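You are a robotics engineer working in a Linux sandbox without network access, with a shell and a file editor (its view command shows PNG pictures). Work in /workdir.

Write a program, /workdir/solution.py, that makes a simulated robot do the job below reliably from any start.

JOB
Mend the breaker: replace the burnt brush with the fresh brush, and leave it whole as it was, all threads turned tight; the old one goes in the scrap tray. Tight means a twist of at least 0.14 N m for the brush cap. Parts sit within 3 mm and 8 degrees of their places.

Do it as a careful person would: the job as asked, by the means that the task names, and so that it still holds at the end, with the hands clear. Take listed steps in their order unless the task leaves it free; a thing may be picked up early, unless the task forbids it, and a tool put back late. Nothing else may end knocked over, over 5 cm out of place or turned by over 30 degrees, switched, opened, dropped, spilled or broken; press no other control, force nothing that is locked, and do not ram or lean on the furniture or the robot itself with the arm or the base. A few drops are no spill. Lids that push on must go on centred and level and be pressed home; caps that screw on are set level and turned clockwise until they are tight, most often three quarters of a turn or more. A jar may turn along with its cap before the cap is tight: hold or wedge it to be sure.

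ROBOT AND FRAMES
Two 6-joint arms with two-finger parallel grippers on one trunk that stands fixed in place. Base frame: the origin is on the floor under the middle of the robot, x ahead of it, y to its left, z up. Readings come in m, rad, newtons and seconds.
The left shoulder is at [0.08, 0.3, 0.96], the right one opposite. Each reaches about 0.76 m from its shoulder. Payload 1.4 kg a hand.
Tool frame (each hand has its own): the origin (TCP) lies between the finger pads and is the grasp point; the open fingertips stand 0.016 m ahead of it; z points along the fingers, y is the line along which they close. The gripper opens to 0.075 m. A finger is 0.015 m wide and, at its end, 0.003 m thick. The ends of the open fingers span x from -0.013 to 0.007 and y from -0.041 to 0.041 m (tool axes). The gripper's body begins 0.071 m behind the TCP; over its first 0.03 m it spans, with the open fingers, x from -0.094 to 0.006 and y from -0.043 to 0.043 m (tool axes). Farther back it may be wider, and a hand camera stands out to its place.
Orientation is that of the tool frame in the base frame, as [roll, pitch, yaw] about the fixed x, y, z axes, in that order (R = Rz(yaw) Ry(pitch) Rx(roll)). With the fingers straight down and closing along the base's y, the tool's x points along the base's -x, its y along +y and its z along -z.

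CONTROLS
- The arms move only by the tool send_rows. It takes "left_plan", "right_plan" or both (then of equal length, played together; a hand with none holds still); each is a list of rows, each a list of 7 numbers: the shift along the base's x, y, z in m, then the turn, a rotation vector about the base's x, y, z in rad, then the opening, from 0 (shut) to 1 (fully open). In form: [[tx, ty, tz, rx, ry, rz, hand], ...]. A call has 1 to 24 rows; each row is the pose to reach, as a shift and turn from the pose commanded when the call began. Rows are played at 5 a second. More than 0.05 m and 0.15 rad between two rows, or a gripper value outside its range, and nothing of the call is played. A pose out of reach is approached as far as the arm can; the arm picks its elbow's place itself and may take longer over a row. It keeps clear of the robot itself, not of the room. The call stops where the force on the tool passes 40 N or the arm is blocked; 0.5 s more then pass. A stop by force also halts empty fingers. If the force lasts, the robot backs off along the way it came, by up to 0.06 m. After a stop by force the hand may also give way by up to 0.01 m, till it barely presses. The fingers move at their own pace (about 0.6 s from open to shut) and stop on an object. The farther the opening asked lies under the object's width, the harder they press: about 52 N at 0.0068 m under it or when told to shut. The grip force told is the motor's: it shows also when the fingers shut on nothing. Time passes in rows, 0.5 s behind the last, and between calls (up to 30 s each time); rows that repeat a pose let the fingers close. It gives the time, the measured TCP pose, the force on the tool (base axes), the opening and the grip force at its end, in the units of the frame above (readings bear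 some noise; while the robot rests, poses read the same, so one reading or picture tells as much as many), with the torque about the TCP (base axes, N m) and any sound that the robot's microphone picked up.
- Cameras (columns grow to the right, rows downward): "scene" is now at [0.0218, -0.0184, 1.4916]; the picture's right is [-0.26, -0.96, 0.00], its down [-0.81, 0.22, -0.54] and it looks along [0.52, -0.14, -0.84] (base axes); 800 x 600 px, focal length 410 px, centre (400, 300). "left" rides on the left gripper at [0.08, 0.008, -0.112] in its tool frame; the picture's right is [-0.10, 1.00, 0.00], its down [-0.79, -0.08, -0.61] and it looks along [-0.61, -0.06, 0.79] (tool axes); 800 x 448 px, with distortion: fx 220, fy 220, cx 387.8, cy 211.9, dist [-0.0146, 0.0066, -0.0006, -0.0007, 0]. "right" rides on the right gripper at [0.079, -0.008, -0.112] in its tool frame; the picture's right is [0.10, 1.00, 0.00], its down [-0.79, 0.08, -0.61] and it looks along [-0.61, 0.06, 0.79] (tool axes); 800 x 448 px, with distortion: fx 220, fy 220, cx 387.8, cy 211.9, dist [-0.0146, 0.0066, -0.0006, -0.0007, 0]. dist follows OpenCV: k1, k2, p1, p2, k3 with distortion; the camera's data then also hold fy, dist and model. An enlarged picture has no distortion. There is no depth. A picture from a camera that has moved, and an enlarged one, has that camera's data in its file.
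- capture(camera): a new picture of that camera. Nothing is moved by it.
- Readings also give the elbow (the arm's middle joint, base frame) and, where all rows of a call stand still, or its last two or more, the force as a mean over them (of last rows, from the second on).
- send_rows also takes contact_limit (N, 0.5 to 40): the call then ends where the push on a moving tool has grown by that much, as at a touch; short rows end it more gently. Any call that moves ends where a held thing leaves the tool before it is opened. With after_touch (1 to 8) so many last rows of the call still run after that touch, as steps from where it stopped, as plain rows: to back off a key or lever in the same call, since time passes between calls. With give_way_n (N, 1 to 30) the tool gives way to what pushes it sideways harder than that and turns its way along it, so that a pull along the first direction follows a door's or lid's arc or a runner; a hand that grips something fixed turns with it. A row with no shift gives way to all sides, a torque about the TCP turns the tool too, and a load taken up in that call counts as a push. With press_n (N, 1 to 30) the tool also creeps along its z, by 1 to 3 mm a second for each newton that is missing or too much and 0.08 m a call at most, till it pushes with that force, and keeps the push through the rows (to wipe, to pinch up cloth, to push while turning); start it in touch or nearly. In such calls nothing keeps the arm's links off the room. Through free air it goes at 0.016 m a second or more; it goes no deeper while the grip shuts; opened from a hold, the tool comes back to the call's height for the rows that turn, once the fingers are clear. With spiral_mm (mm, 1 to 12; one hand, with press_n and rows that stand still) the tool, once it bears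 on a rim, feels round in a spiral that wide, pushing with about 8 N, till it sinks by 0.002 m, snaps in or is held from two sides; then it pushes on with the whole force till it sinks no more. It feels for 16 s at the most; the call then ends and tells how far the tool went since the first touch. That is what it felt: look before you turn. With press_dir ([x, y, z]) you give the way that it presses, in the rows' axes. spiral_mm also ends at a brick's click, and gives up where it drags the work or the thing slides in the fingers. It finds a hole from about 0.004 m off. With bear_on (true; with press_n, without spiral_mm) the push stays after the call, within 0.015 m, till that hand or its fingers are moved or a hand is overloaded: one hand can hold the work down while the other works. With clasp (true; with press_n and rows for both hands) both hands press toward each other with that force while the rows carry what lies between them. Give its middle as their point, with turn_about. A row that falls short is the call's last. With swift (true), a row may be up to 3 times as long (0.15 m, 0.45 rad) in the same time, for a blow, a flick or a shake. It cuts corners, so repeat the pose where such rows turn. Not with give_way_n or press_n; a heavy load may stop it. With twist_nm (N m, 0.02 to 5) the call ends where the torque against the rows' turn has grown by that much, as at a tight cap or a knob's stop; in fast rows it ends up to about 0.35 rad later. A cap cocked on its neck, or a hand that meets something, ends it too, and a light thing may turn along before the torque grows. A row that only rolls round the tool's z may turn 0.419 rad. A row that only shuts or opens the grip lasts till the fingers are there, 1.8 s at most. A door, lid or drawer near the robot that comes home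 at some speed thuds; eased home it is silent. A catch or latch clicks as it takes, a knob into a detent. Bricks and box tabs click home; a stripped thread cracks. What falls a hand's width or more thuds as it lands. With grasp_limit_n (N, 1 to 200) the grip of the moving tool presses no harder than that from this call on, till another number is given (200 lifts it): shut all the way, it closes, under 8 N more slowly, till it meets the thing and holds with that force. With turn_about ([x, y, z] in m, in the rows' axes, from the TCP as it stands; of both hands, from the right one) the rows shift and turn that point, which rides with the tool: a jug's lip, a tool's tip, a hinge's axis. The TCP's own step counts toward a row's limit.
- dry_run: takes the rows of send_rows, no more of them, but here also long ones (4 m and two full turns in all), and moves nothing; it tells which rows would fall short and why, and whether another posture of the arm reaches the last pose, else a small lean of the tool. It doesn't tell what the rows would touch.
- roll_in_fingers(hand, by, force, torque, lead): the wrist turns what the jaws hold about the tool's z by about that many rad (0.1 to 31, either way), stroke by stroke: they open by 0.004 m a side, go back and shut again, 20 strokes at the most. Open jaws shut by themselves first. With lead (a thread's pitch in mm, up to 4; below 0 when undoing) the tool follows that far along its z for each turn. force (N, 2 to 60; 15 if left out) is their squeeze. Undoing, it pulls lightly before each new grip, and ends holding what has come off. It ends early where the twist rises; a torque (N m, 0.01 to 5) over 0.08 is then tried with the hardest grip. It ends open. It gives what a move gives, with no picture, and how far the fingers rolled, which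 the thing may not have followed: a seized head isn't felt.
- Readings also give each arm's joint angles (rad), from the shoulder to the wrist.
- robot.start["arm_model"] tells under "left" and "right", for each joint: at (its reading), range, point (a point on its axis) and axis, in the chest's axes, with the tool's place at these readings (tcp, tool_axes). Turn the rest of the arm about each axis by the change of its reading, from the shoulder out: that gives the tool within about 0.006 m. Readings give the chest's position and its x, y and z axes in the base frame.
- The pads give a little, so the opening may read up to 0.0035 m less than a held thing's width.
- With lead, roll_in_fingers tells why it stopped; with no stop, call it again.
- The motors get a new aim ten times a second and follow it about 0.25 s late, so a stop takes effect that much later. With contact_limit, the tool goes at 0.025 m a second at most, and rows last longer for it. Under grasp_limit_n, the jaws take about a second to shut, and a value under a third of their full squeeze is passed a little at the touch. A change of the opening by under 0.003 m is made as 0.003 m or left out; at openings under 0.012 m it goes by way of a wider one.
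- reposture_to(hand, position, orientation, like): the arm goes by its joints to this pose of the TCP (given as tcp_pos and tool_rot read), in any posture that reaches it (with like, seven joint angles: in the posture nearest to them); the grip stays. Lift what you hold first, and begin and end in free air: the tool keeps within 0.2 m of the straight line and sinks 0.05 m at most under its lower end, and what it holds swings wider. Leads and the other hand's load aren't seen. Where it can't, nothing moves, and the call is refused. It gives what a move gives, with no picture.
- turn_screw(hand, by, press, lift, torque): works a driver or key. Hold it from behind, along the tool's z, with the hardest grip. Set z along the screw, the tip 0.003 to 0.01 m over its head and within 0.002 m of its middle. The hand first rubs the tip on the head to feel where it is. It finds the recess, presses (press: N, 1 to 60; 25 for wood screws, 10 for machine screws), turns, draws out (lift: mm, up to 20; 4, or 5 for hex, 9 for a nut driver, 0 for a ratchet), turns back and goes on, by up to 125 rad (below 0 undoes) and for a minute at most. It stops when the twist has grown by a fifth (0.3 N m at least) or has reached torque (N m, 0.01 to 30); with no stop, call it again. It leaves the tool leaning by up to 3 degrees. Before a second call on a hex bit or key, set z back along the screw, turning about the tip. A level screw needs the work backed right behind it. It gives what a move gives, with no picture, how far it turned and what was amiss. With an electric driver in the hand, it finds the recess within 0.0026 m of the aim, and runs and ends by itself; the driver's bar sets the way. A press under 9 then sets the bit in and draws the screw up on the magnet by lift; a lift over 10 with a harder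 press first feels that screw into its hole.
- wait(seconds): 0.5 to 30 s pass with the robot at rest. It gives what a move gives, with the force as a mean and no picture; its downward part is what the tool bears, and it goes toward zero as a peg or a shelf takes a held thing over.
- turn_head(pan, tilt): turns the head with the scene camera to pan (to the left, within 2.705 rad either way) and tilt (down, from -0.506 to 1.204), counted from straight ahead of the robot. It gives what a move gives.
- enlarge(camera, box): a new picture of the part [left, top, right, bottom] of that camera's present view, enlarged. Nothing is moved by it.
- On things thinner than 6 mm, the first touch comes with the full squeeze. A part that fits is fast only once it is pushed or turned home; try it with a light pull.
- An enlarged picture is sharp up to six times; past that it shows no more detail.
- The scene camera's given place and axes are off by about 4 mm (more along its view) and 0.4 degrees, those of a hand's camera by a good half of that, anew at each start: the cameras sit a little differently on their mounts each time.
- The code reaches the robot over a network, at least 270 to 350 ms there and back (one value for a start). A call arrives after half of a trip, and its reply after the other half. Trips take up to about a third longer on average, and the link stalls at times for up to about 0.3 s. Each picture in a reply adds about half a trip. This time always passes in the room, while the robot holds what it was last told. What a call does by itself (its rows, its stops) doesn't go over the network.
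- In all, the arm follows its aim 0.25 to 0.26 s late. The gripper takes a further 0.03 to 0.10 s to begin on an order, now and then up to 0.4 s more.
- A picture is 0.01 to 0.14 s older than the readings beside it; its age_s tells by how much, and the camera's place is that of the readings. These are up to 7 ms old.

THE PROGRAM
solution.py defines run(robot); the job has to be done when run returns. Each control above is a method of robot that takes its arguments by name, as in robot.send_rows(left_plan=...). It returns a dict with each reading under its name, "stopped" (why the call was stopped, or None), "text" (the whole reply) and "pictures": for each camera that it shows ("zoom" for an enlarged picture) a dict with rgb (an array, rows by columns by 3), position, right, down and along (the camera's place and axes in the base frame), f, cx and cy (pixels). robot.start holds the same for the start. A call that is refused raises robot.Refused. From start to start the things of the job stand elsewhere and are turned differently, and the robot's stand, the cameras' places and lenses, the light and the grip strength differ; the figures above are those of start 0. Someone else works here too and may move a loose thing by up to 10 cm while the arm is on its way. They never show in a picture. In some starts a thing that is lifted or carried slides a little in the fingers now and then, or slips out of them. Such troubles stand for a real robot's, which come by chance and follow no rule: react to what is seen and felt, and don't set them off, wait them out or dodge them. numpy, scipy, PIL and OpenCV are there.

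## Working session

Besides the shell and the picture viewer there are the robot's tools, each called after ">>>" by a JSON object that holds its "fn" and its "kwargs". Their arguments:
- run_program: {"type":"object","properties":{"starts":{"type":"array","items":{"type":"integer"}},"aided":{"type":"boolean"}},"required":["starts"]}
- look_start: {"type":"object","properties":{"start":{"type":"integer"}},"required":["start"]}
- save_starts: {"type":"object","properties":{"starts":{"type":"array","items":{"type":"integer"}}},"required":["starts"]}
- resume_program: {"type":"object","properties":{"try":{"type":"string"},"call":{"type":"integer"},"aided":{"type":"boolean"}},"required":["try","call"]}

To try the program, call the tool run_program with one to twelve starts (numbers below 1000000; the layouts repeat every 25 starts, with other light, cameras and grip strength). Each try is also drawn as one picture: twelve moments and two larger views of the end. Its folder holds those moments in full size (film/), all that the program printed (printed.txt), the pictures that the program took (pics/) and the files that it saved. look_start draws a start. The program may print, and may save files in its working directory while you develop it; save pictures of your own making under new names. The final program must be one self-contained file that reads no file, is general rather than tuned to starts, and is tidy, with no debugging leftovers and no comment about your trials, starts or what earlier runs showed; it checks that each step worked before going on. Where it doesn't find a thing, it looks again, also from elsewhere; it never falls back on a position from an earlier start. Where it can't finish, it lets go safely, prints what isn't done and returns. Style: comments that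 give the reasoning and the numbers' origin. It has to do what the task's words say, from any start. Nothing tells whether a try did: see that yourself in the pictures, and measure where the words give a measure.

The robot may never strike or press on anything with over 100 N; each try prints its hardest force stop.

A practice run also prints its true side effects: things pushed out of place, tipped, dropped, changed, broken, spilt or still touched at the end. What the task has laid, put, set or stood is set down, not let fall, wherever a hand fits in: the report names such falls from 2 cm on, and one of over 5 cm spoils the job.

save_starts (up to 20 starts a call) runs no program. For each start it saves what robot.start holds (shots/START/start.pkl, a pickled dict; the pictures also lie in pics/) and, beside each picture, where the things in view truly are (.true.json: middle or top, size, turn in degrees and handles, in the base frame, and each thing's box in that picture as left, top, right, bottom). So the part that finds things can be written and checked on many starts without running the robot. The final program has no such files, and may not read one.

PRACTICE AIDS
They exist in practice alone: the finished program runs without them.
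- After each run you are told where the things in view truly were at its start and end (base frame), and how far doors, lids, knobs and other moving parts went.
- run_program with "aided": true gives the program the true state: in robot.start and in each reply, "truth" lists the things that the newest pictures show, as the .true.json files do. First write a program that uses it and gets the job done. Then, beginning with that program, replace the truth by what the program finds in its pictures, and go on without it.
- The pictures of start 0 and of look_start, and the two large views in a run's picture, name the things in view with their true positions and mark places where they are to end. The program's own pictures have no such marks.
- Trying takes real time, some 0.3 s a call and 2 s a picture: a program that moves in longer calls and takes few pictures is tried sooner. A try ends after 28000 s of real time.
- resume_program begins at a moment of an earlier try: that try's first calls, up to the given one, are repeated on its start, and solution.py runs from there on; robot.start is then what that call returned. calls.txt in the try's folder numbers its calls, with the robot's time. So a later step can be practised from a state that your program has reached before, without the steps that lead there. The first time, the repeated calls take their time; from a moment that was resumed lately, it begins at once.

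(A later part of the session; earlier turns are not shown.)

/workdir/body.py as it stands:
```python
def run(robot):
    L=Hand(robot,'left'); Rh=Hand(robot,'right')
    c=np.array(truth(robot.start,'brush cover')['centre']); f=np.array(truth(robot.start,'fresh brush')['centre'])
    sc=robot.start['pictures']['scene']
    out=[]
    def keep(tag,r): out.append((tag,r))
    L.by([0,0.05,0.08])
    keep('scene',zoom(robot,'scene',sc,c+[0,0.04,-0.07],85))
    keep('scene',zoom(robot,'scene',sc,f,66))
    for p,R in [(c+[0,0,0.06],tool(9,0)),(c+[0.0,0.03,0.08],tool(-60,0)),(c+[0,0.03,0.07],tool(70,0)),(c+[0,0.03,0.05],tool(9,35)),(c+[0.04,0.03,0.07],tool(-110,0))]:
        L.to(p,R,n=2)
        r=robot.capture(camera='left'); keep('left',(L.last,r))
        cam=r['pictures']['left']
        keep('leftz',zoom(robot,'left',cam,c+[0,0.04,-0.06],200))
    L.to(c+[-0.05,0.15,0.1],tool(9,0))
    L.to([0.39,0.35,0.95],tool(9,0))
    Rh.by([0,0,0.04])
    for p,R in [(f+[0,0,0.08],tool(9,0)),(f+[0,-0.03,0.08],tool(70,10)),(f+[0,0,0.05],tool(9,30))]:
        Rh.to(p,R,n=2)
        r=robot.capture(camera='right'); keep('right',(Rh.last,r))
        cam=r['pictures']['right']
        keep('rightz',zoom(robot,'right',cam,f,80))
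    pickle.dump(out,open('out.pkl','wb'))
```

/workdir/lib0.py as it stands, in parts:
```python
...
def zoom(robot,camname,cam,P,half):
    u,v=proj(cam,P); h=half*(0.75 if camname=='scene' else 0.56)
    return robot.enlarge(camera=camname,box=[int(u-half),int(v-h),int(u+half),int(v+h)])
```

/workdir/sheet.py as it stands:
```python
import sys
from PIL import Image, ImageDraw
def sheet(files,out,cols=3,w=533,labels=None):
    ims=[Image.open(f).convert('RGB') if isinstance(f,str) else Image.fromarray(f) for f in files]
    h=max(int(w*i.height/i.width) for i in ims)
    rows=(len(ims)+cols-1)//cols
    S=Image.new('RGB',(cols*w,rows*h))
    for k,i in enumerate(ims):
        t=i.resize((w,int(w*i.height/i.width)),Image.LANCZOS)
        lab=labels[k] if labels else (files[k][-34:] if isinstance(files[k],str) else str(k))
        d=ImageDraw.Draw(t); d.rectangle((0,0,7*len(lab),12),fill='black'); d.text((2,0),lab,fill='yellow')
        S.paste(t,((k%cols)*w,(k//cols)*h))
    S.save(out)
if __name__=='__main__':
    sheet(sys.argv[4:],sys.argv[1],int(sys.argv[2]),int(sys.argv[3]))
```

View /workdir/v/a.png

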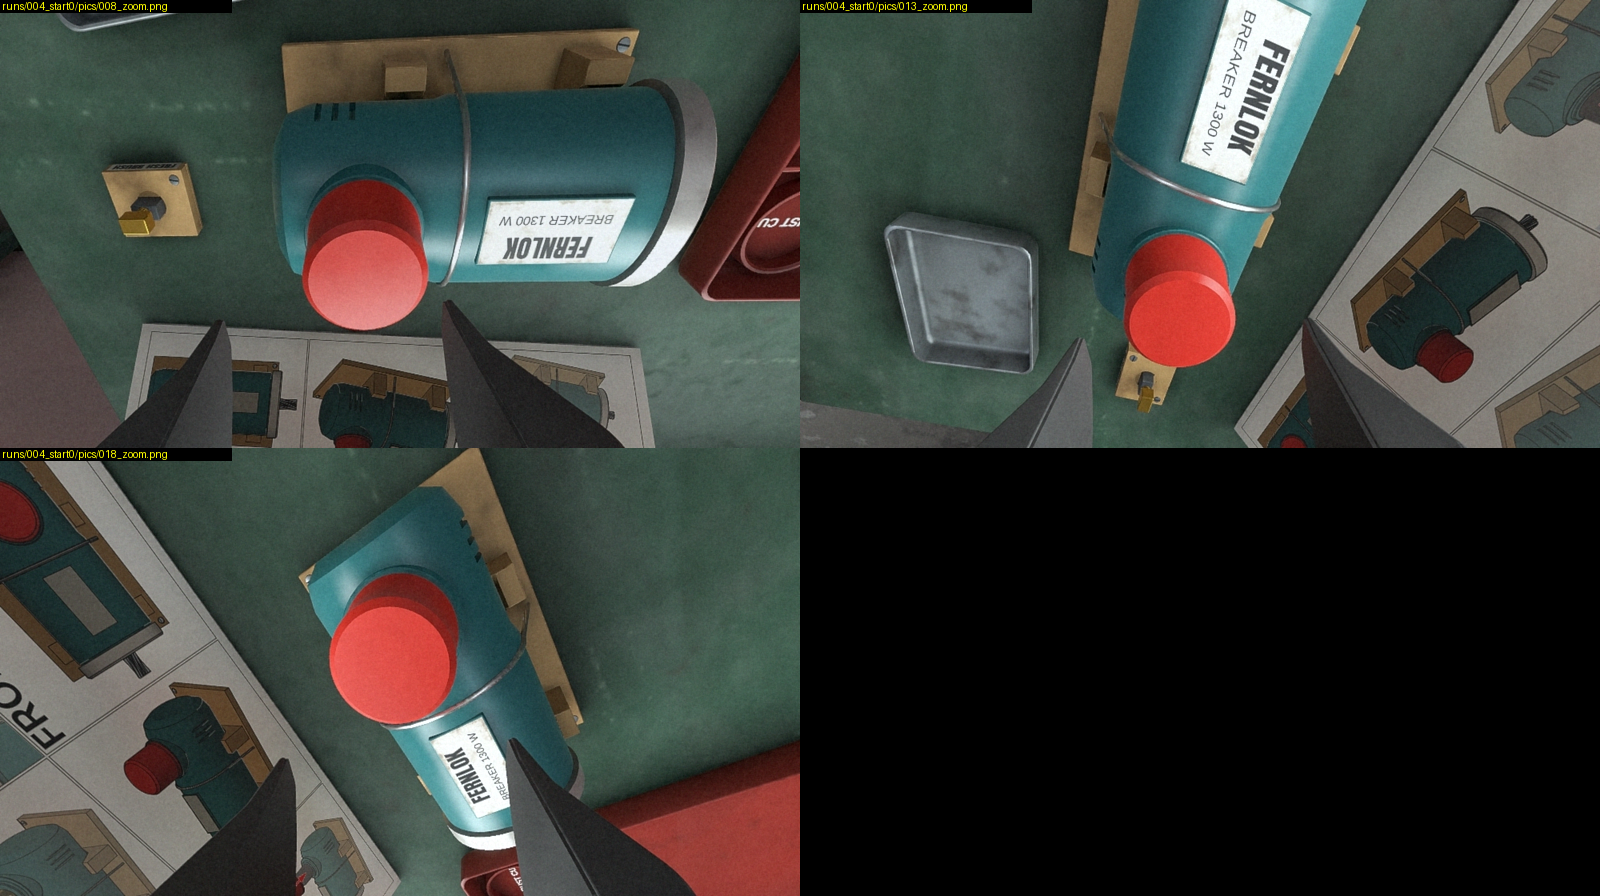

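```bash
cd /workdir; python3 - <<'E'
s=open('lib0.py').read()
s=s.replace("""    return robot.enlarge(camera=camname,box""","""    H=600 if camname=='scene' else 448
    u=np.clip(u,half,800-half); v=np.clip(v,h,H-h)
    return robot.enlarge(camera=camname,box""")
open('lib0.py','w').write(s)
E
cat lib0.py body.py > solution.py
```

```text
(no output)
```

>>> {"fn": "run_program", "kwargs": {"starts": [0], "aided": true}}

```text
start 0: the program ran to its end; ended at 51 s after 38 calls; force stops 0; side effects: none; picture: runs/005_start0/film.png
truly, at the start (base frame, m): fresh brush middle [0.435, -0.08, 0.765], turned -81.0 degrees; brush cover middle [0.393, 0.055, 0.866], turned -81.0 degrees; scrap top [0.288, -0.063, 0.744], turned -75.0 degrees; red tray middle [0.276, 0.376, 0.758], turned -81.0 degrees; scrap tray middle [0.288, -0.063, 0.754], turned -75.0 degrees; brush leaflet middle [0.622, 0.11, 0.873], turned -85.0 degrees
truly, at the end (base frame, m): fresh brush middle [0.435, -0.08, 0.765], turned -81.0 degrees; brush cover middle [0.393, 0.055, 0.866], turned -81.0 degrees; scrap top [0.288, -0.063, 0.744], turned -75.0 degrees; scrap tray middle [0.288, -0.063, 0.754], turned -75.0 degrees; red tray middle [0.276, 0.376, 0.758], turned -81.0 degrees; brush leaflet middle [0.622, 0.11, 0.873], turned -85.0 degrees
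  to: err mm [1.3 3.1 7.5] deg [-0.25 -1.2   0.03] F [-3.8  1.9 -1.2] T [-0.02 -0.01 -0.03] w 0.075
  to: err mm [0.9 0.7 0.8] deg [ 0.37  0.06 -0.03] F [-2.1  1.5 -0.5] T [ 0.02  0.   -0.04] w 0.075
  to: err mm [ 2.8 -1.9 -6.5] deg [0.45 0.03 0.89] F [ 2.4 -1.7  0.8] T [-0.02 -0.03  0.03] w 0.075
  to: err mm [ 0.   1.3 -0.3] deg [ 0.1  -0.18 -0.19] F [ 1.9 -0.9  0.5] T [ 0.01 -0.02 -0.01] w 0.075
  to: err mm [-4.1 -2.7  1.4] deg [ 0.15  0.41 -1.38] F [ 1.9 -1.1  1. ] T [ 0.01  0.02 -0.03] w 0.075
  to: err mm [-0.4 -0.5  1.5] deg [-0.01 -0.03 -0.12] F [ 0.3 -0.6 -0.6] T [-0.02  0.02 -0.04] w 0.075
  to: err mm [ 2.2  2.  -0.7] deg [-1.02  0.22  0.85] F [ 1.6 -2.2  1.7] T [-0.01  0.06 -0.03] w 0.075
  to: err mm [ 0.4  0.2 -0.5] deg [-0.35 -0.06 -0.16] F [ 1.8 -0.5 -0.1] T [-0.04  0.01  0.01] w 0.075
  to: err mm [-2.   0.2  4.3] deg [-1.12 -0.24  0.08] F [-0.7  0.1 -0.6] T [0.01 0.02 0.  ] w 0.075
  to: err mm [ 0.1 -0.3 -0.4] deg [-0.05  0.36 -0.1 ] F [ 0.1  0.9 -0.2] T [-0.01 -0.01  0.  ] w 0.075
  to: err mm [ 0.7 -2.5 -1.8] deg [ 0.01  0.58 -1.4 ] F [ 1.4 -0.9  0.9] T [ 0.02  0.01 -0.03] w 0.075
  to: err mm [-2.8  0.4  0.1] deg [0.05 0.24 0.83] F [-2.9 -0.8 -1.5] T [0.01 0.   0.  ] w 0.075
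  to: err mm [ 2.4 -2.1 14. ] deg [ 0.36 -0.93  0.2 ] F [-1.  -1.  -0.4] T [-0.01 -0.01  0.03] w 0.075
  to: err mm [0.4 0.2 1.1] deg [-0.23  0.14 -0.08] F [-0.9 -0.8 -0.2] T [0.02 0.03 0.02] w 0.075
  to: err mm [ -0.2   1.9 -12.5] deg [-0.64  0.51 -0.37] F [ 1.9  1.2 -0.1] T [-0.04  0.04 -0.02] w 0.075
  to: err mm [-0.3  1.5 -0.2] deg [ 0.16 -0.15 -0.02] F [ 0.6  0.3 -1. ] T [ 0.   -0.02 -0.04] w 0.075
  to: err mm [ 0.2 -2.7  2.2] deg [-0.38  0.26  0.64] F [ 2.2  0.3 -0.4] T [-0.01  0.04  0.05] w 0.075
  to: err mm [-1.   0.8  2.3] deg [-0.24 -0.24 -0.07] F [2.8 0.6 0.1] T [-0.02  0.04  0.06] w 0.075
```

```bash
cd /workdir; d=$(ls -d runs/* | tail -1); ls $d $d/pics | grep -v json | tr '\n' ' '; python3 sheet.py v/a.png 2 800 $(ls $d/pics/*zoom.png | sed -n '1,2p;6,10p')
```

```text
runs/005_start0: calls.txt film film.png out.pkl pics printed.txt solution.py  runs/005_start0/pics: 000_left.png 000_right.png 000_scene.png 002_zoom.png 003_zoom.png 007_left.png 008_zoom.png 012_left.png 013_zoom.png 017_left.png 018_zoom.png 022_left.png 023_zoom.png 027_left.png 028_zoom.png 036_right.png 037_zoom.png 041_right.png 042_zoom.png 045_right.png 046_zoom.png 
```

View /workdir/v/a.png

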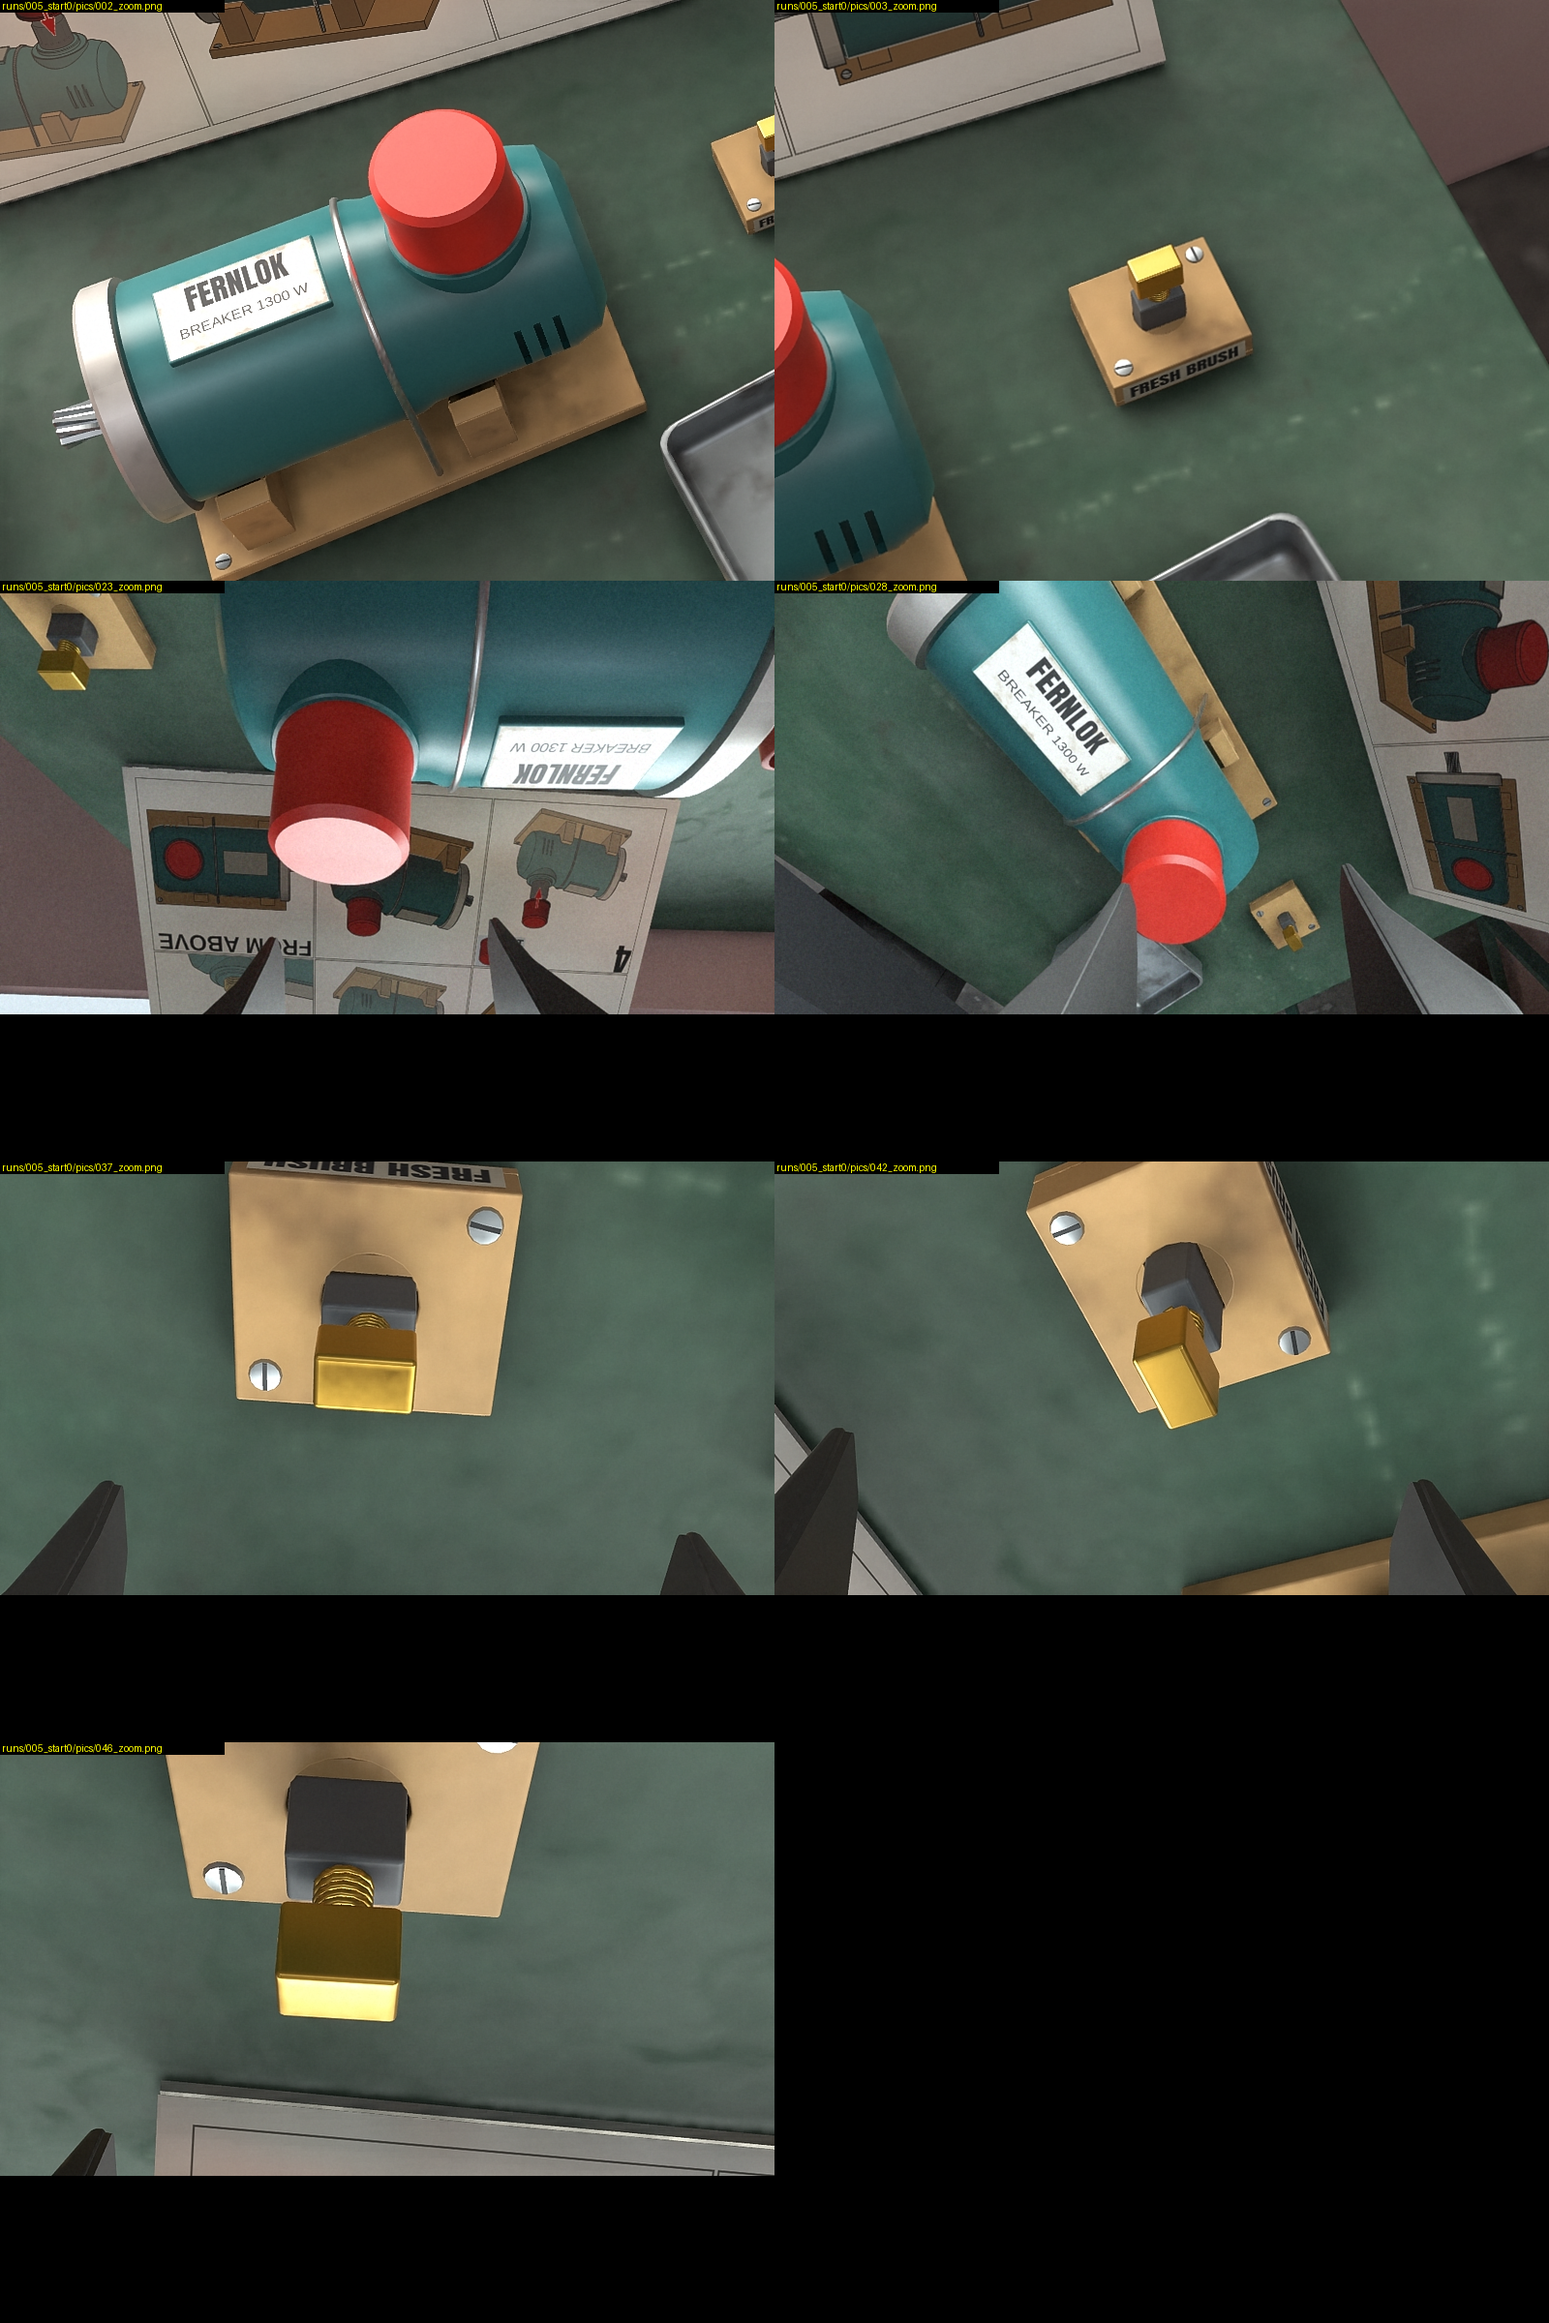

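```bash
cd /workdir; cat > ba.py <<'E'
import numpy as np, json
from scipy.optimize import least_squares
from scipy.spatial.transform import Rotation as Rot
np.set_printoptions(precision=4,suppress=True,linewidth=200)
def cam(f):
    j=json.load(open(f)); return dict(p=np.array(j['position']),R=Rot.from_matrix(np.array([j['right'],j['down'],j['along']]).T).as_matrix(),f=j['f'],c=np.array([j['cx'],j['cy']]))
V=[]
def add(f,off,sc,pts,grp): V.append((cam(f),{k:np.array(v)/sc-off for k,v in pts.items()},grp))
add('runs/005_start0/pics/002_zoom.json',(0,0),.98,{'L-+':(155,297),'L++':(316,239),'L+-':(335,305),'L--':(172,368),'B+-':(653,406),'B--':(215,585),'S--':(226,568),'C':(441,166)},0)
add('runs/005_start0/pics/003_zoom.json',(800,0),.98,{'K-+':(1082,293),'K++':(1218,241),'K+-':(1267,340),'K--':(1128,395),'s++':(1209,257),'s--':(1137,372),'H-+':(1141,263),'H++':(1186,247),'H+-':(1197,269),'H--':(1151,286)},0)
add('runs/004_start0/pics/008_zoom.json',(0,0),1,{'L+-':(491,200),'L--':(635,197),'L-+':(606,262),'L++':(476,265),'B+-':(282,47),'B--':(638,34),'S--':(622,46),'C':(365,280),'K+-':(102,172),'K--':(193,171),'K-+':(203,235),'K++':(123,237)},1)
add('runs/004_start0/pics/013_zoom.json',(800,0),1,{'L+-':(1182,162),'L++':(1245,184),'L-+':(1310,13),'B+-':(1069,250),'C':(1180,318)},2)
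add('runs/004_start0/pics/018_zoom.json',(0,448),1,{'L++':(430,738),'L+-':(481,713),'L-+':(478,817),'B--':(584,722),'B++':(299,579),'S++':(308,580),'S--':(575,718),'C':(393,665)},3)
add('runs/005_start0/pics/028_zoom.json',(800,600),.98,{'L-+':(1043,629),'L--':(985,681),'L+-':(1095,805),'L++':(1144,769),'B++':(1293,813),'S++':(1284,812),'K-+':(1304,890),'K++':(1337,938),'K+-':(1299,960),'K--':(1265,921)},4)
add('runs/005_start0/pics/037_zoom.json',(0,1200),.98,{'K+-':(232,1187),'K--':(528,1210),'K-+':(497,1433),'K++':(240,1415),'s--':(491,1241),'s++':(268,1392),'H+-':(319,1375),'H--':(420,1380),'H-+':(417,1430),'H++':(319,1424)},5)
add('runs/005_start0/pics/042_zoom.json',(800,1200),.98,{'K--':(1346,1369),'K++':(1039,1226),'K-+':(1153,1430),'s--':(1310,1357),'s++':(1079,1244),'H++':(1147,1378),'H-+':(1186,1446),'H--':(1232,1432)},6)
add('runs/005_start0/pics/046_zoom.json',(0,1800),.98,{'K++':(194,1921),'K-+':(505,1941),'s++':(226,1901),'H+-':(281,2001),'H--':(404,2008),'H-+':(401,2046),'H++':(284,2040)},7)
P0=dict(Lx=-.08,Lw=.03,Lh=.017,Lz=.1,Bx=-.05,Bw=.085,Bh=.055,Bz=.01,Si=.007,Sz=.011,Kw=.025,Kh=.02,Kz=.015,si=.006,sz=.016)
names=list(P0)
def pt(k,P):
    if k=='C': return np.array([0,0,.146])
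    sx,sy=[1 if c=='+' else -1 for c in k[1:]]
    return np.array({'L':(P['Lx']+sx*P['Lw'],sy*P['Lh'],P['Lz']),'B':(P['Bx']+sx*P['Bw'],sy*P['Bh'],P['Bz']),'S':(P['Bx']+sx*(P['Bw']-P['Si']),sy*(P['Bh']-P['Si']),P['Sz']),
      'K':(.14+sx*P['Kw'],.02+sy*P['Kh'],P['Kz']),'s':(.14+sx*(P['Kw']-P['si']),.02+sy*(P['Kh']-P['si']),P['sz']),'H':(.14+sx*.0085,.02+sy*.005,.047)}[k[0]])
Rs=Rot.from_euler('z',-81,degrees=True).as_matrix(); O=np.array([.393,.055,.74])
def res(x):
    P=dict(zip(names,x)); D=x[len(names):].reshape(-1,6); r=[]
    for c,pts,g in V:
        R=Rot.from_rotvec(D[g,3:]).as_matrix()@c['R']; p=c['p']+D[g,:3]
        for k,uv in pts.items():
            d=R.T@(Rs@pt(k,P)+O-p); r+=list(c['f']*d[:2]/d[2]+c['c']-uv)
    r+=list(D[0,:3]/.005)+list(D[0,3:]/.007)+list((D[1:,:3]/.02).ravel())
    return np.array(r)
s=least_squares(res,np.r_[list(P0.values()),np.zeros(48)],x_scale=.01)
print({k:round(float(v),4) for k,v in zip(names,s.x)}); print(np.std(s.fun),np.abs(s.fun).max())
D=s.x[len(names):].reshape(-1,6)
for g in range(8):
    c=[v[0] for v in V if v[2]==g][0]
    tcp=np.array([-0.0,0,0]); 
    # tcp in the camera's axes
    t=np.array([[-0.10,1.0,0],[-.79,-.08,-.61],[-.61,-.06,.79]])@-np.array([.08,.008,-.112]) if g<5 else np.array([[0.10,1.0,0],[-.79,.08,-.61],[-.61,.06,.79]])@-np.array([.079,-.008,-.112])
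    R=Rot.from_rotvec(D[g,3:]).as_matrix()@c['R']
    print(g,'cam mm',1000*D[g,:3],'deg',np.degrees(D[g,3:]),'tcp mm',1000*(D[g,:3]+R@t-c['R']@t))
E
python3 ba.py
```

```text
{'Lx': -0.0864, 'Lw': 0.0312, 'Lh': 0.0156, 'Lz': 0.1052, 'Bx': -0.0486, 'Bw': 0.0923, 'Bh': 0.0635, 'Bz': 0.0127, 'Si': 0.0051, 'Sz': 0.0119, 'Kw': 0.0268, 'Kh': 0.0224, 'Kz': 0.0133, 'si': 0.006, 'sz': 0.0139}
1.3644817858920357 8.033736836567186
0 cam mm [-4.3319 -5.6554  7.2159] deg [0.1596 0.0045 0.1169] tcp mm [-4.2993 -5.1853  7.1534]
1 cam mm [-10.8726 -16.3117   1.4146] deg [-2.0172 -4.9512  3.484 ] tcp mm [ -1.9555 -14.8586   8.6427]
2 cam mm [-20.7213 -11.0284   4.6428] deg [-2.144  -4.963   3.0936] tcp mm [ -7.2399 -13.0356  10.7657]
3 cam mm [ -7.1674 -10.238   12.5606] deg [-1.535  -6.1201  3.0064] tcp mm [  0.7375 -11.1211  14.7988]
4 cam mm [-25.2202  -6.6246  16.1088] deg [-1.5947 -6.6441  2.0379] tcp mm [ -9.5464 -10.7371  14.9664]
5 cam mm [-10.3548   5.6833  -3.4539] deg [ 0.7685 -5.0494 -1.6655] tcp mm [-0.2438  4.7566  4.0214]
6 cam mm [-9.927   4.813   3.6961] deg [ 1.2097 -3.879  -1.5246] tcp mm [-1.0328  5.9821  7.7792]
7 cam mm [-7.4735  6.8752  1.6899] deg [ 2.2322 -4.5992 -1.6046] tcp mm [-2.6153  5.3888 12.7088]
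```

```bash
cd /workdir; mkdir -p src; cat > src/a_geom.py <<'E'
import cv2
import numpy as np
from scipy.ndimage import gaussian_filter1d, map_coordinates
from scipy.spatial.transform import Rotation

MM = 0.001
DEG = np.pi / 180
UP = np.array([0.0, 0.0, 1.0])


# ---------------------------------------------------------------- poses (4 x 4 matrices)

def pose(p=(0, 0, 0), R=None):
    T = np.eye(4)
    T[:3, 3] = p
    if R is not None:
        T[:3, :3] = R
    return T


def rot(v):
    return Rotation.from_rotvec(v).as_matrix()


def rotvec(R):
    return Rotation.from_matrix(R).as_rotvec()


def inv(T):
    return pose(-T[:3, :3].T @ T[:3, 3], T[:3, :3].T)


def apply(T, P):
    return np.asarray(P, float) @ T[:3, :3].T + T[:3, 3]


def nudged(T, x):
    """T shifted by x[:3] and turned about its own origin by x[3:], both in the outer axes."""
    return pose(T[:3, 3] + x[:3], rot(x[3:6]) @ T[:3, :3])


def gap(T, goal):
    """The nudge that takes T to goal."""
    return np.r_[goal[:3, 3] - T[:3, 3], rotvec(goal[:3, :3] @ T[:3, :3].T)]


def upright(p, yaw=0.0):
    return pose(p, rot(UP * yaw))


def yaw_of(T):
    return np.arctan2(T[1, 0], T[0, 0])


def tilt_of(T):
    return np.arccos(np.clip(T[2, 2], -1, 1))


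def norm(v):
    return float(np.linalg.norm(v))


def wrap(a, period=2 * np.pi):
    return (a + period / 2) % period - period / 2


def tool_axes(yaw, lean):
    """Fingers down, then leaning by `lean` toward the heading `yaw`; the jaws close level."""
    return rot(UP * yaw) @ rot([0, -lean, 0]) @ np.diag([-1.0, 1.0, -1.0])


E
cat > src/b_fit.py <<'E'
# ---------------------------------------------------------------- fitting outlines to pictures

# A part's outline is sought as a step in a mix of log(R, G, B): brightness and colour cast
# only add constants to these, so the steps keep their size under any light.
CUES = {
    'wood': (1.0, 0.0, -1.0), 'teal': (-1.0, 0.0, 1.0), 'red': (1.0, -1.0, 0.0),
    'white': (1.0, 0.0, 0.0), 'dark': (-0.3, -0.4, -0.3), 'brass': (0.6, 0.4, -1.0),
    'bright': (0.3, 0.4, 0.3), 'grey': (0.8, -1.6, 0.8),
}


def box(x, y, z):
    return np.array([(a, b, c) for a in x for b in y for c in z], float)


def lathe(profile, n=48):
    """Corners of a round solid about z, from its (radius, height) pairs."""
    a = np.arange(n) * 2 * np.pi / n
    return np.vstack([np.c_[r * np.cos(a), r * np.sin(a), np.full(n, z)] for r, z in profile])


def placed(T, parts):
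    """A shape is a list of convex parts (corners, cue), the nearest first; cue None only hides."""
    return [(apply(T, V), cue) for V, cue in parts]


def hiding(parts):
    return [(V, None) for V, _ in parts]


class View:
    """An undistorted picture and the pose at which its camera was read."""

    def __init__(self, pic):
        rgb = np.asarray(pic['rgb'])
        self.f, self.c = float(pic['f']), np.array([pic['cx'], pic['cy']], float)
        if pic.get('dist') is not None and np.any(pic['dist']):
            K = np.array([[self.f, 0, self.c[0] - 0.5], [0, self.f, self.c[1] - 0.5], [0, 0, 1]])
            rgb = cv2.undistort(rgb, K, np.array(pic['dist'], float))
        self.rgb = rgb.astype(np.float32)
        self.log = np.log(cv2.GaussianBlur(self.rgb, (0, 0), 0.8) + 12)
        axes = np.array([pic['right'], pic['down'], pic['along']], float).T
        self.read = pose(pic['position'], Rotation.from_matrix(axes).as_matrix())
        self.size = np.array(rgb.shape[1::-1])

    def project(self, P):
        """Pixels of points given in the camera's own frame."""
        return self.f * P[..., :2] / np.maximum(P[..., 2:], 0.01) + self.c

    def on_level(self, cam, uv, z):
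        """Where the rays of pixels uv meet the height z, the camera standing at cam."""
        uv = np.asarray(uv, float)
        ray = np.concatenate([(uv - self.c) / self.f, np.ones(uv.shape[:-1] + (1,))], -1)
        ray = ray @ cam[:3, :3].T
        return cam[:3, 3] + ray * (z - cam[2, 3]) / np.minimum(ray[..., 2:], -1e-3)


def sample(img, uv):
    """Bilinear look-up; pixel centres lie at half numbers."""
    flat = (uv.reshape(-1, 2) - 0.5).T[::-1]
    out = [map_coordinates(img[..., k], flat, order=1, mode='nearest') for k in range(3)]
    return np.stack(out, -1).reshape(uv.shape[:-1] + (3,))


class Outline:
    """Points along the visible outline of parts (in the camera's frame), tied to their corners."""

    def __init__(self, view, parts, step=6.0, margin=4):
        self.view = view
        hidden = np.zeros(view.size[::-1], np.uint8)
        rows, first = [np.zeros((0, 9))], 0
        for k, (V, cue) in enumerate(parts):
            if V[:, 2].min() > 0.015:
                uv = view.project(V)
                hull = cv2.convexHull(uv.astype(np.float32), returnPoints=False).ravel()
                if cue and len(hull) > 2:
                    rows.append(self._walk(uv, hull, first, k, cue, step, hidden))
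                corners = np.clip(uv[hull] - 0.5, -9000, 9000).round().astype(np.int32)
                cv2.fillConvexPoly(hidden, corners, 1)
                cv2.polylines(hidden, [corners], True, 1, 2 * margin)
            first += len(V)
        rows = np.vstack(rows)
        self.a, self.b, self.part = rows[:, :3].T.astype(int)
        self.t, self.normal, self.cue = rows[:, 3:4], rows[:, 4:6], rows[:, 6:]

    def _walk(self, uv, hull, first, k, cue, step, hidden):
        nxt = np.roll(hull, -1)
        d = uv[nxt] - uv[hull]
        length = np.hypot(*d.T) + 1e-9
        ends = np.cumsum(length)
        s = np.arange(step / 2, min(ends[-1], 20000), step)
        i = np.searchsorted(ends, s)
        t = 1 - (ends[i] - s) / length[i]
        p = uv[hull[i]] + d[i] * t[:, None]
        n = d[i][:, ::-1] * [1, -1] / length[i, None]
        n *= np.sign(((p - uv[hull].mean(0)) * n).sum(1))[:, None]
        ok = ((p > 5) & (p < self.view.size - 5)).all(1)
        ok[ok] = hidden[p[ok, 1].astype(int), p[ok, 0].astype(int)] == 0
        return np.c_[hull[i] + first, nxt[i] + first, np.full(len(s), k), t, n,
                     np.tile(CUES[cue], (len(s), 1))][ok]

    def pixels(self, parts):
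        V = np.vstack([V for V, _ in parts])
        return self.view.project(V[self.a] * (1 - self.t) + V[self.b] * self.t)

    def seek(self, uv, reach):
        """For each point the way along its normal to the best edge within reach, and its contrast."""
        s = np.arange(-reach - 5, reach + 5.01, 0.5)
        line = uv[:, None] + s[:, None] * self.normal[:, None]
        along = self.normal[:, None, ::-1] * [1.5, -1.5]
        rgb = sum(sample(self.view.rgb, line + k * along) for k in (-1, 0, 1)) / 3
        cue = (np.log(gaussian_filter1d(rgb, 1.0, axis=1) + 12) * self.cue[:, None]).sum(2)
        drop = -gaussian_filter1d(cue, 2.4, axis=1, order=1) * 6
        peak = (drop >= np.roll(drop, 1, 1)) & (drop >= np.roll(drop, -1, 1)) & (abs(s) <= reach)
        score = np.tanh(drop / 0.25) * peak * np.exp(-0.5 * (s / (1.2 * reach)) ** 2)
        j = np.clip(score.argmax(1), 10, len(s) - 11)
        rows = np.arange(len(uv))[:, None]
        # The log shifts an edge toward its dark side, so the fine place is taken from the plain
        # colours: the steepest point of the change from the inner to the outer colour.
        near = rgb[rows, j[:, None] + np.arange(-10, 11)]
        change = near[:, 14:17].mean(1) - near[:, 4:7].mean(1)
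        slope = gaussian_filter1d((near * change[:, None]).sum(2), 1.6, axis=1, order=1)
        m = 7 + slope[:, 7:14].argmax(1)
        lo, mid, hi = slope[rows, m[:, None] + [-1, 0, 1]].T
        fine = m - 10 + np.clip(0.5 * (lo - hi) / np.minimum(lo - 2 * mid + hi, -1e-6), -1, 1)
        return s[j] + 0.5 * fine, (drop * (score > 0))[rows[:, 0], j]


class Fit:
    """Moves the numbers x of model(x), a list of parts for each view, till the outlines match.

    spread is how far x may lie from zero (one sigma). share is the part of the outline that
    found its edge, spread_left what doubt remains.
    """

    def __init__(self, views, model, spread, start=None):
        self.views, self.model, self.spread = views, model, np.asarray(spread, float)
        self.x = np.zeros(len(self.spread)) if start is None else np.array(start, float)
        self.share, self.count, self.spread_left = 0.0, 0, self.spread

    def _linear(self, step):
        parts = self.model(self.x)
        lines = [Outline(v, p, step) for v, p in zip(self.views, parts)]
        uv = [o.pixels(p) for o, p in zip(lines, parts)]
        moved = [self.model(self.x + 1e-5 * e) for e in np.eye(len(self.x))]
        J = [np.stack([(o.pixels(m[k]) - uv[k]) / 1e-5 for m in moved], -1)
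             for k, o in enumerate(lines)]
        return lines, uv, J

    def search(self, widths=(32, 22, 15, 10, 7, 5), tries=700, seed=0):
        """Coarse stage: an ever narrower random search for the best inside-outside contrast."""
        rng = np.random.default_rng(seed)
        cov = np.diag(self.spread ** 2)
        for width in widths:
            lines, uv, J = self._linear(14.0)
            if sum(map(len, uv)) < 8:
                break
            soft = [cv2.GaussianBlur(v.log, (0, 0), width / 3) for v in self.views]
            dx = np.zeros(len(self.x))
            for _ in range(2):
                trial = dx + rng.standard_normal((tries, len(dx))) @ np.linalg.cholesky(cov).T
                score = -0.4 * (((self.x + trial) / self.spread) ** 2).sum(1)
                for o, p, j, img in zip(lines, uv, J, soft):
                    at = p + np.einsum('nij,tj->tni', j, trial)
                    ends = [np.clip(at + k * 0.6 * width * o.normal, 0, o.view.size - 1).astype(int)
                            for k in (-1, 1)]
                    inner, outer = [img[e[..., 1], e[..., 0]] for e in ends]
                    score += np.tanh(((inner - outer) * o.cue).sum(2) / 0.3).sum(1)
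                best = trial[np.argsort(-score)[:tries // 12]]
                dx = best.mean(0)
                cov = 0.3 * cov + np.atleast_2d(np.cov(best.T))
            self.x = self.x + dx
        return self

    def refine(self, reaches=(10, 7, 5, 3, 3)):
        """Fine stage: least squares on the found edges, with outliers weighed down."""
        prior = np.diag(self.spread ** -2.0)
        for reach in reaches:
            lines, uv, J = self._linear(5.0)
            if sum(map(len, uv)) < 8:
                self.share, self.count = 0.0, 0
                break
            found = [o.seek(p, reach) if len(p) else (np.zeros(0),) * 2 for o, p in zip(lines, uv)]
            way, contrast = [np.concatenate(c) for c in zip(*found)]
            A = np.vstack([np.einsum('ni,nij->nj', o.normal, j) for o, j in zip(lines, J)])
            trust = np.clip(contrast / 0.12 - 0.3, 0, 1)
            dx = np.zeros(len(self.x))
            for scale in np.geomspace(reach, max(0.7, reach / 5), 6):
                # Neighbouring points err together: about eight count as one of half a pixel.
                w = trust / (1 + ((way - A @ dx) / scale) ** 2) ** 2 / (8 * 0.5 ** 2)
                H = (A.T * w) @ A + prior
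                dx = np.linalg.solve(H, (A.T * w) @ way - prior @ self.x)
            self.x = self.x + dx
            self.lines, self.left = lines, way - A @ dx
            self.good = (abs(self.left) < 1.5) & (trust > 0.3)
            self.share, self.count = float(self.good.mean()), int(self.good.sum())
            self.cov = np.linalg.inv(H)
            self.spread_left = np.sqrt(np.diag(self.cov))
        return self


E
cat > dev.py <<'E'
import json, pickle, glob, sys, os, time
from PIL import Image
from sheet import sheet
def load(*names):
    g=sys._getframe(1).f_globals
    exec(''.join(open(f).read() for f in sorted(glob.glob('/workdir/src/*.py')) if not names or os.path.basename(f)[0] in names),g)
def pic(f):
    import numpy as np
    j=json.load(open(f[:-4]+'.json')); j['rgb']=np.array(Image.open(f).convert('RGB')); return j
def draw(fit,k=0,crop=None,up=1):
    import numpy as np, cv2
    v=fit.views[k]; img=v.rgb.astype(np.uint8).copy()
    if up!=1: img=cv2.resize(img,None,fx=up,fy=up,interpolation=cv2.INTER_CUBIC)
    if not hasattr(fit,'lines'): return img
    o=fit.lines[k]; uv=o.pixels(fit.model(fit.x)[k]); a=sum(len(l.a) for l in fit.lines[:k])
    for p,g in zip(uv,fit.good[a:]): cv2.circle(img,tuple(((p*up-.5)*16).astype(int)),16,(0,255,0) if g else (255,0,255),-1,cv2.LINE_AA,4)
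    return img
E
cat > fitdims.py <<'E'
from dev import *; load('a','b')
np.set_printoptions(precision=4,suppress=True,linewidth=200)
P0=dict(Lx=-.0864,Lw=.0312,Lh=.0156,Lz=.1052,Bx=-.0486,Bw=.0923,Bh=.0635,Bz=.012,Kw=.0268,Kh=.0224,Kz=.0133,r=.046,zc=.057,x0=-.135,x1=.038,x2=.046,r2=.036,fr=.051,f0=-.152,f1=-.139,cr=.0245,cr2=.022,cz=.142,cr0=.0245)
ALONG=np.array([[0,0,1.],[0,1,0],[-1,0,0]])
def lx(profile,zc): return lathe(profile)@ALONG.T+[0,0,zc]
def station(P):
    return [(lathe([(P['cr0'],.108),(P['cr'],P['cz']),(P['cr2'],.146)]),'red'),
      (box([P['Lx']-P['Lw'],P['Lx']+P['Lw']],[-P['Lh'],P['Lh']],[P['Lz']]),'white'),
      (lx([(P['fr'],P['f0']),(P['fr'],P['f1'])],P['zc']),'white'),
      (lx([(P['r'],P['x0']),(P['r'],P['x1']),(P['r2'],P['x2'])],P['zc']),'teal'),
      (box([P['Bx']-P['Bw'],P['Bx']+P['Bw']],[-P['Bh'],P['Bh']],[0,P['Bz']]),'wood'),
      (box([.1315,.1485],[.015,.025],[.036,.047]),'brass'),
      (box([.14-P['Kw'],.14+P['Kw']],[.02-P['Kh'],.02+P['Kh']],[0,P['Kz']]),'wood')]
S=upright([.393,.055,.74],-81*DEG)
if __name__=='__main__':
    fs=sorted(glob.glob('runs/005_start0/pics/*zoom.png'))
    views=[View(pic(f)) for f in fs]; cams=[]; ims=[]
    for i,v in enumerate(views):
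        t=time.time()
        piv=v.read@pose([0,0,.14 if i>1 else 0]); rel=inv(piv)@v.read
        parts=placed(S,station(P0))
        ft=Fit([v],lambda x:[placed(inv(nudged(piv,x)@rel),parts)],[.01]*3+[(4 if i>1 else .5)*DEG]*3)
        ft.search().refine()
        print(fs[i][-12:],1000*ft.x[:3],ft.x[3:]/DEG,round(ft.share,2),ft.count,1000*ft.spread_left[:3],ft.spread_left[3:]/DEG,round(time.time()-t,2))
        cams.append(nudged(piv,ft.x)@rel); ims.append(draw(ft))
    pickle.dump(cams,open('v/cams.pkl','wb'))
    sheet([ims[0][76:524]]+ims[2:9],'v/a.png',2,700)
E
python3 fitdims.py
```

```text
002_zoom.png [ 5.3063 -6.7128  7.2528] [0.2217 0.6738 0.1412] 0.4 277 [1.2497 1.584  0.5996] [0.096  0.0901 0.0803] 0.31
003_zoom.png [-2.3816 -7.3495 19.141 ] [ 0.4371  0.4815 -0.0618] 0.61 171 [2.8003 1.972  2.0324] [0.1391 0.2015 0.1613] 0.15
008_zoom.png [ -9.7147 -19.6982  10.8895] [-0.0894 -7.3772  3.3162] 0.49 277 [0.3593 0.311  0.1992] [0.0929 0.1113 0.0546] 0.23
013_zoom.png [ -3.3475 -12.2779   3.8618] [-2.8539 -4.0793  3.1677] 0.54 206 [0.355  0.3193 0.4725] [0.1489 0.1093 0.0954] 0.17
018_zoom.png [ -1.7149 -17.2251  16.5554] [-0.173  -6.4531  2.6651] 0.47 188 [0.5008 0.5562 0.5405] [0.1697 0.1559 0.0995] 0.18
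023_zoom.png [-11.3281 -19.6935  21.6827] [-3.2709 -4.6275  4.7991] 0.49 193 [0.3792 0.2523 0.1571] [0.0753 0.1711 0.0978] 0.18
028_zoom.png [-7.9424 -7.3556  7.9194] [-2.5972 -5.7304  3.0455] 0.47 220 [0.2741 0.2912 0.2515] [0.1216 0.0926 0.0784] 0.19
037_zoom.png [0.9754 5.0881 4.0318] [ 0.4438 -4.2528 -1.5314] 0.82 181 [0.2154 0.2305 0.2065] [0.1383 0.115  0.1071] 0.14
042_zoom.png [-0.0764  9.992   9.6288] [-1.2239 -3.3307 -0.2824] 0.53 165 [0.2918 0.1773 0.4174] [0.1149 0.1368 0.1406] 0.15
046_zoom.png [ 0.1707  5.9609 13.1518] [ 1.6602 -2.7593 -1.8514] 0.85 170 [0.217  0.1017 0.1466] [0.0772 0.0905 0.1351] 0.12
```

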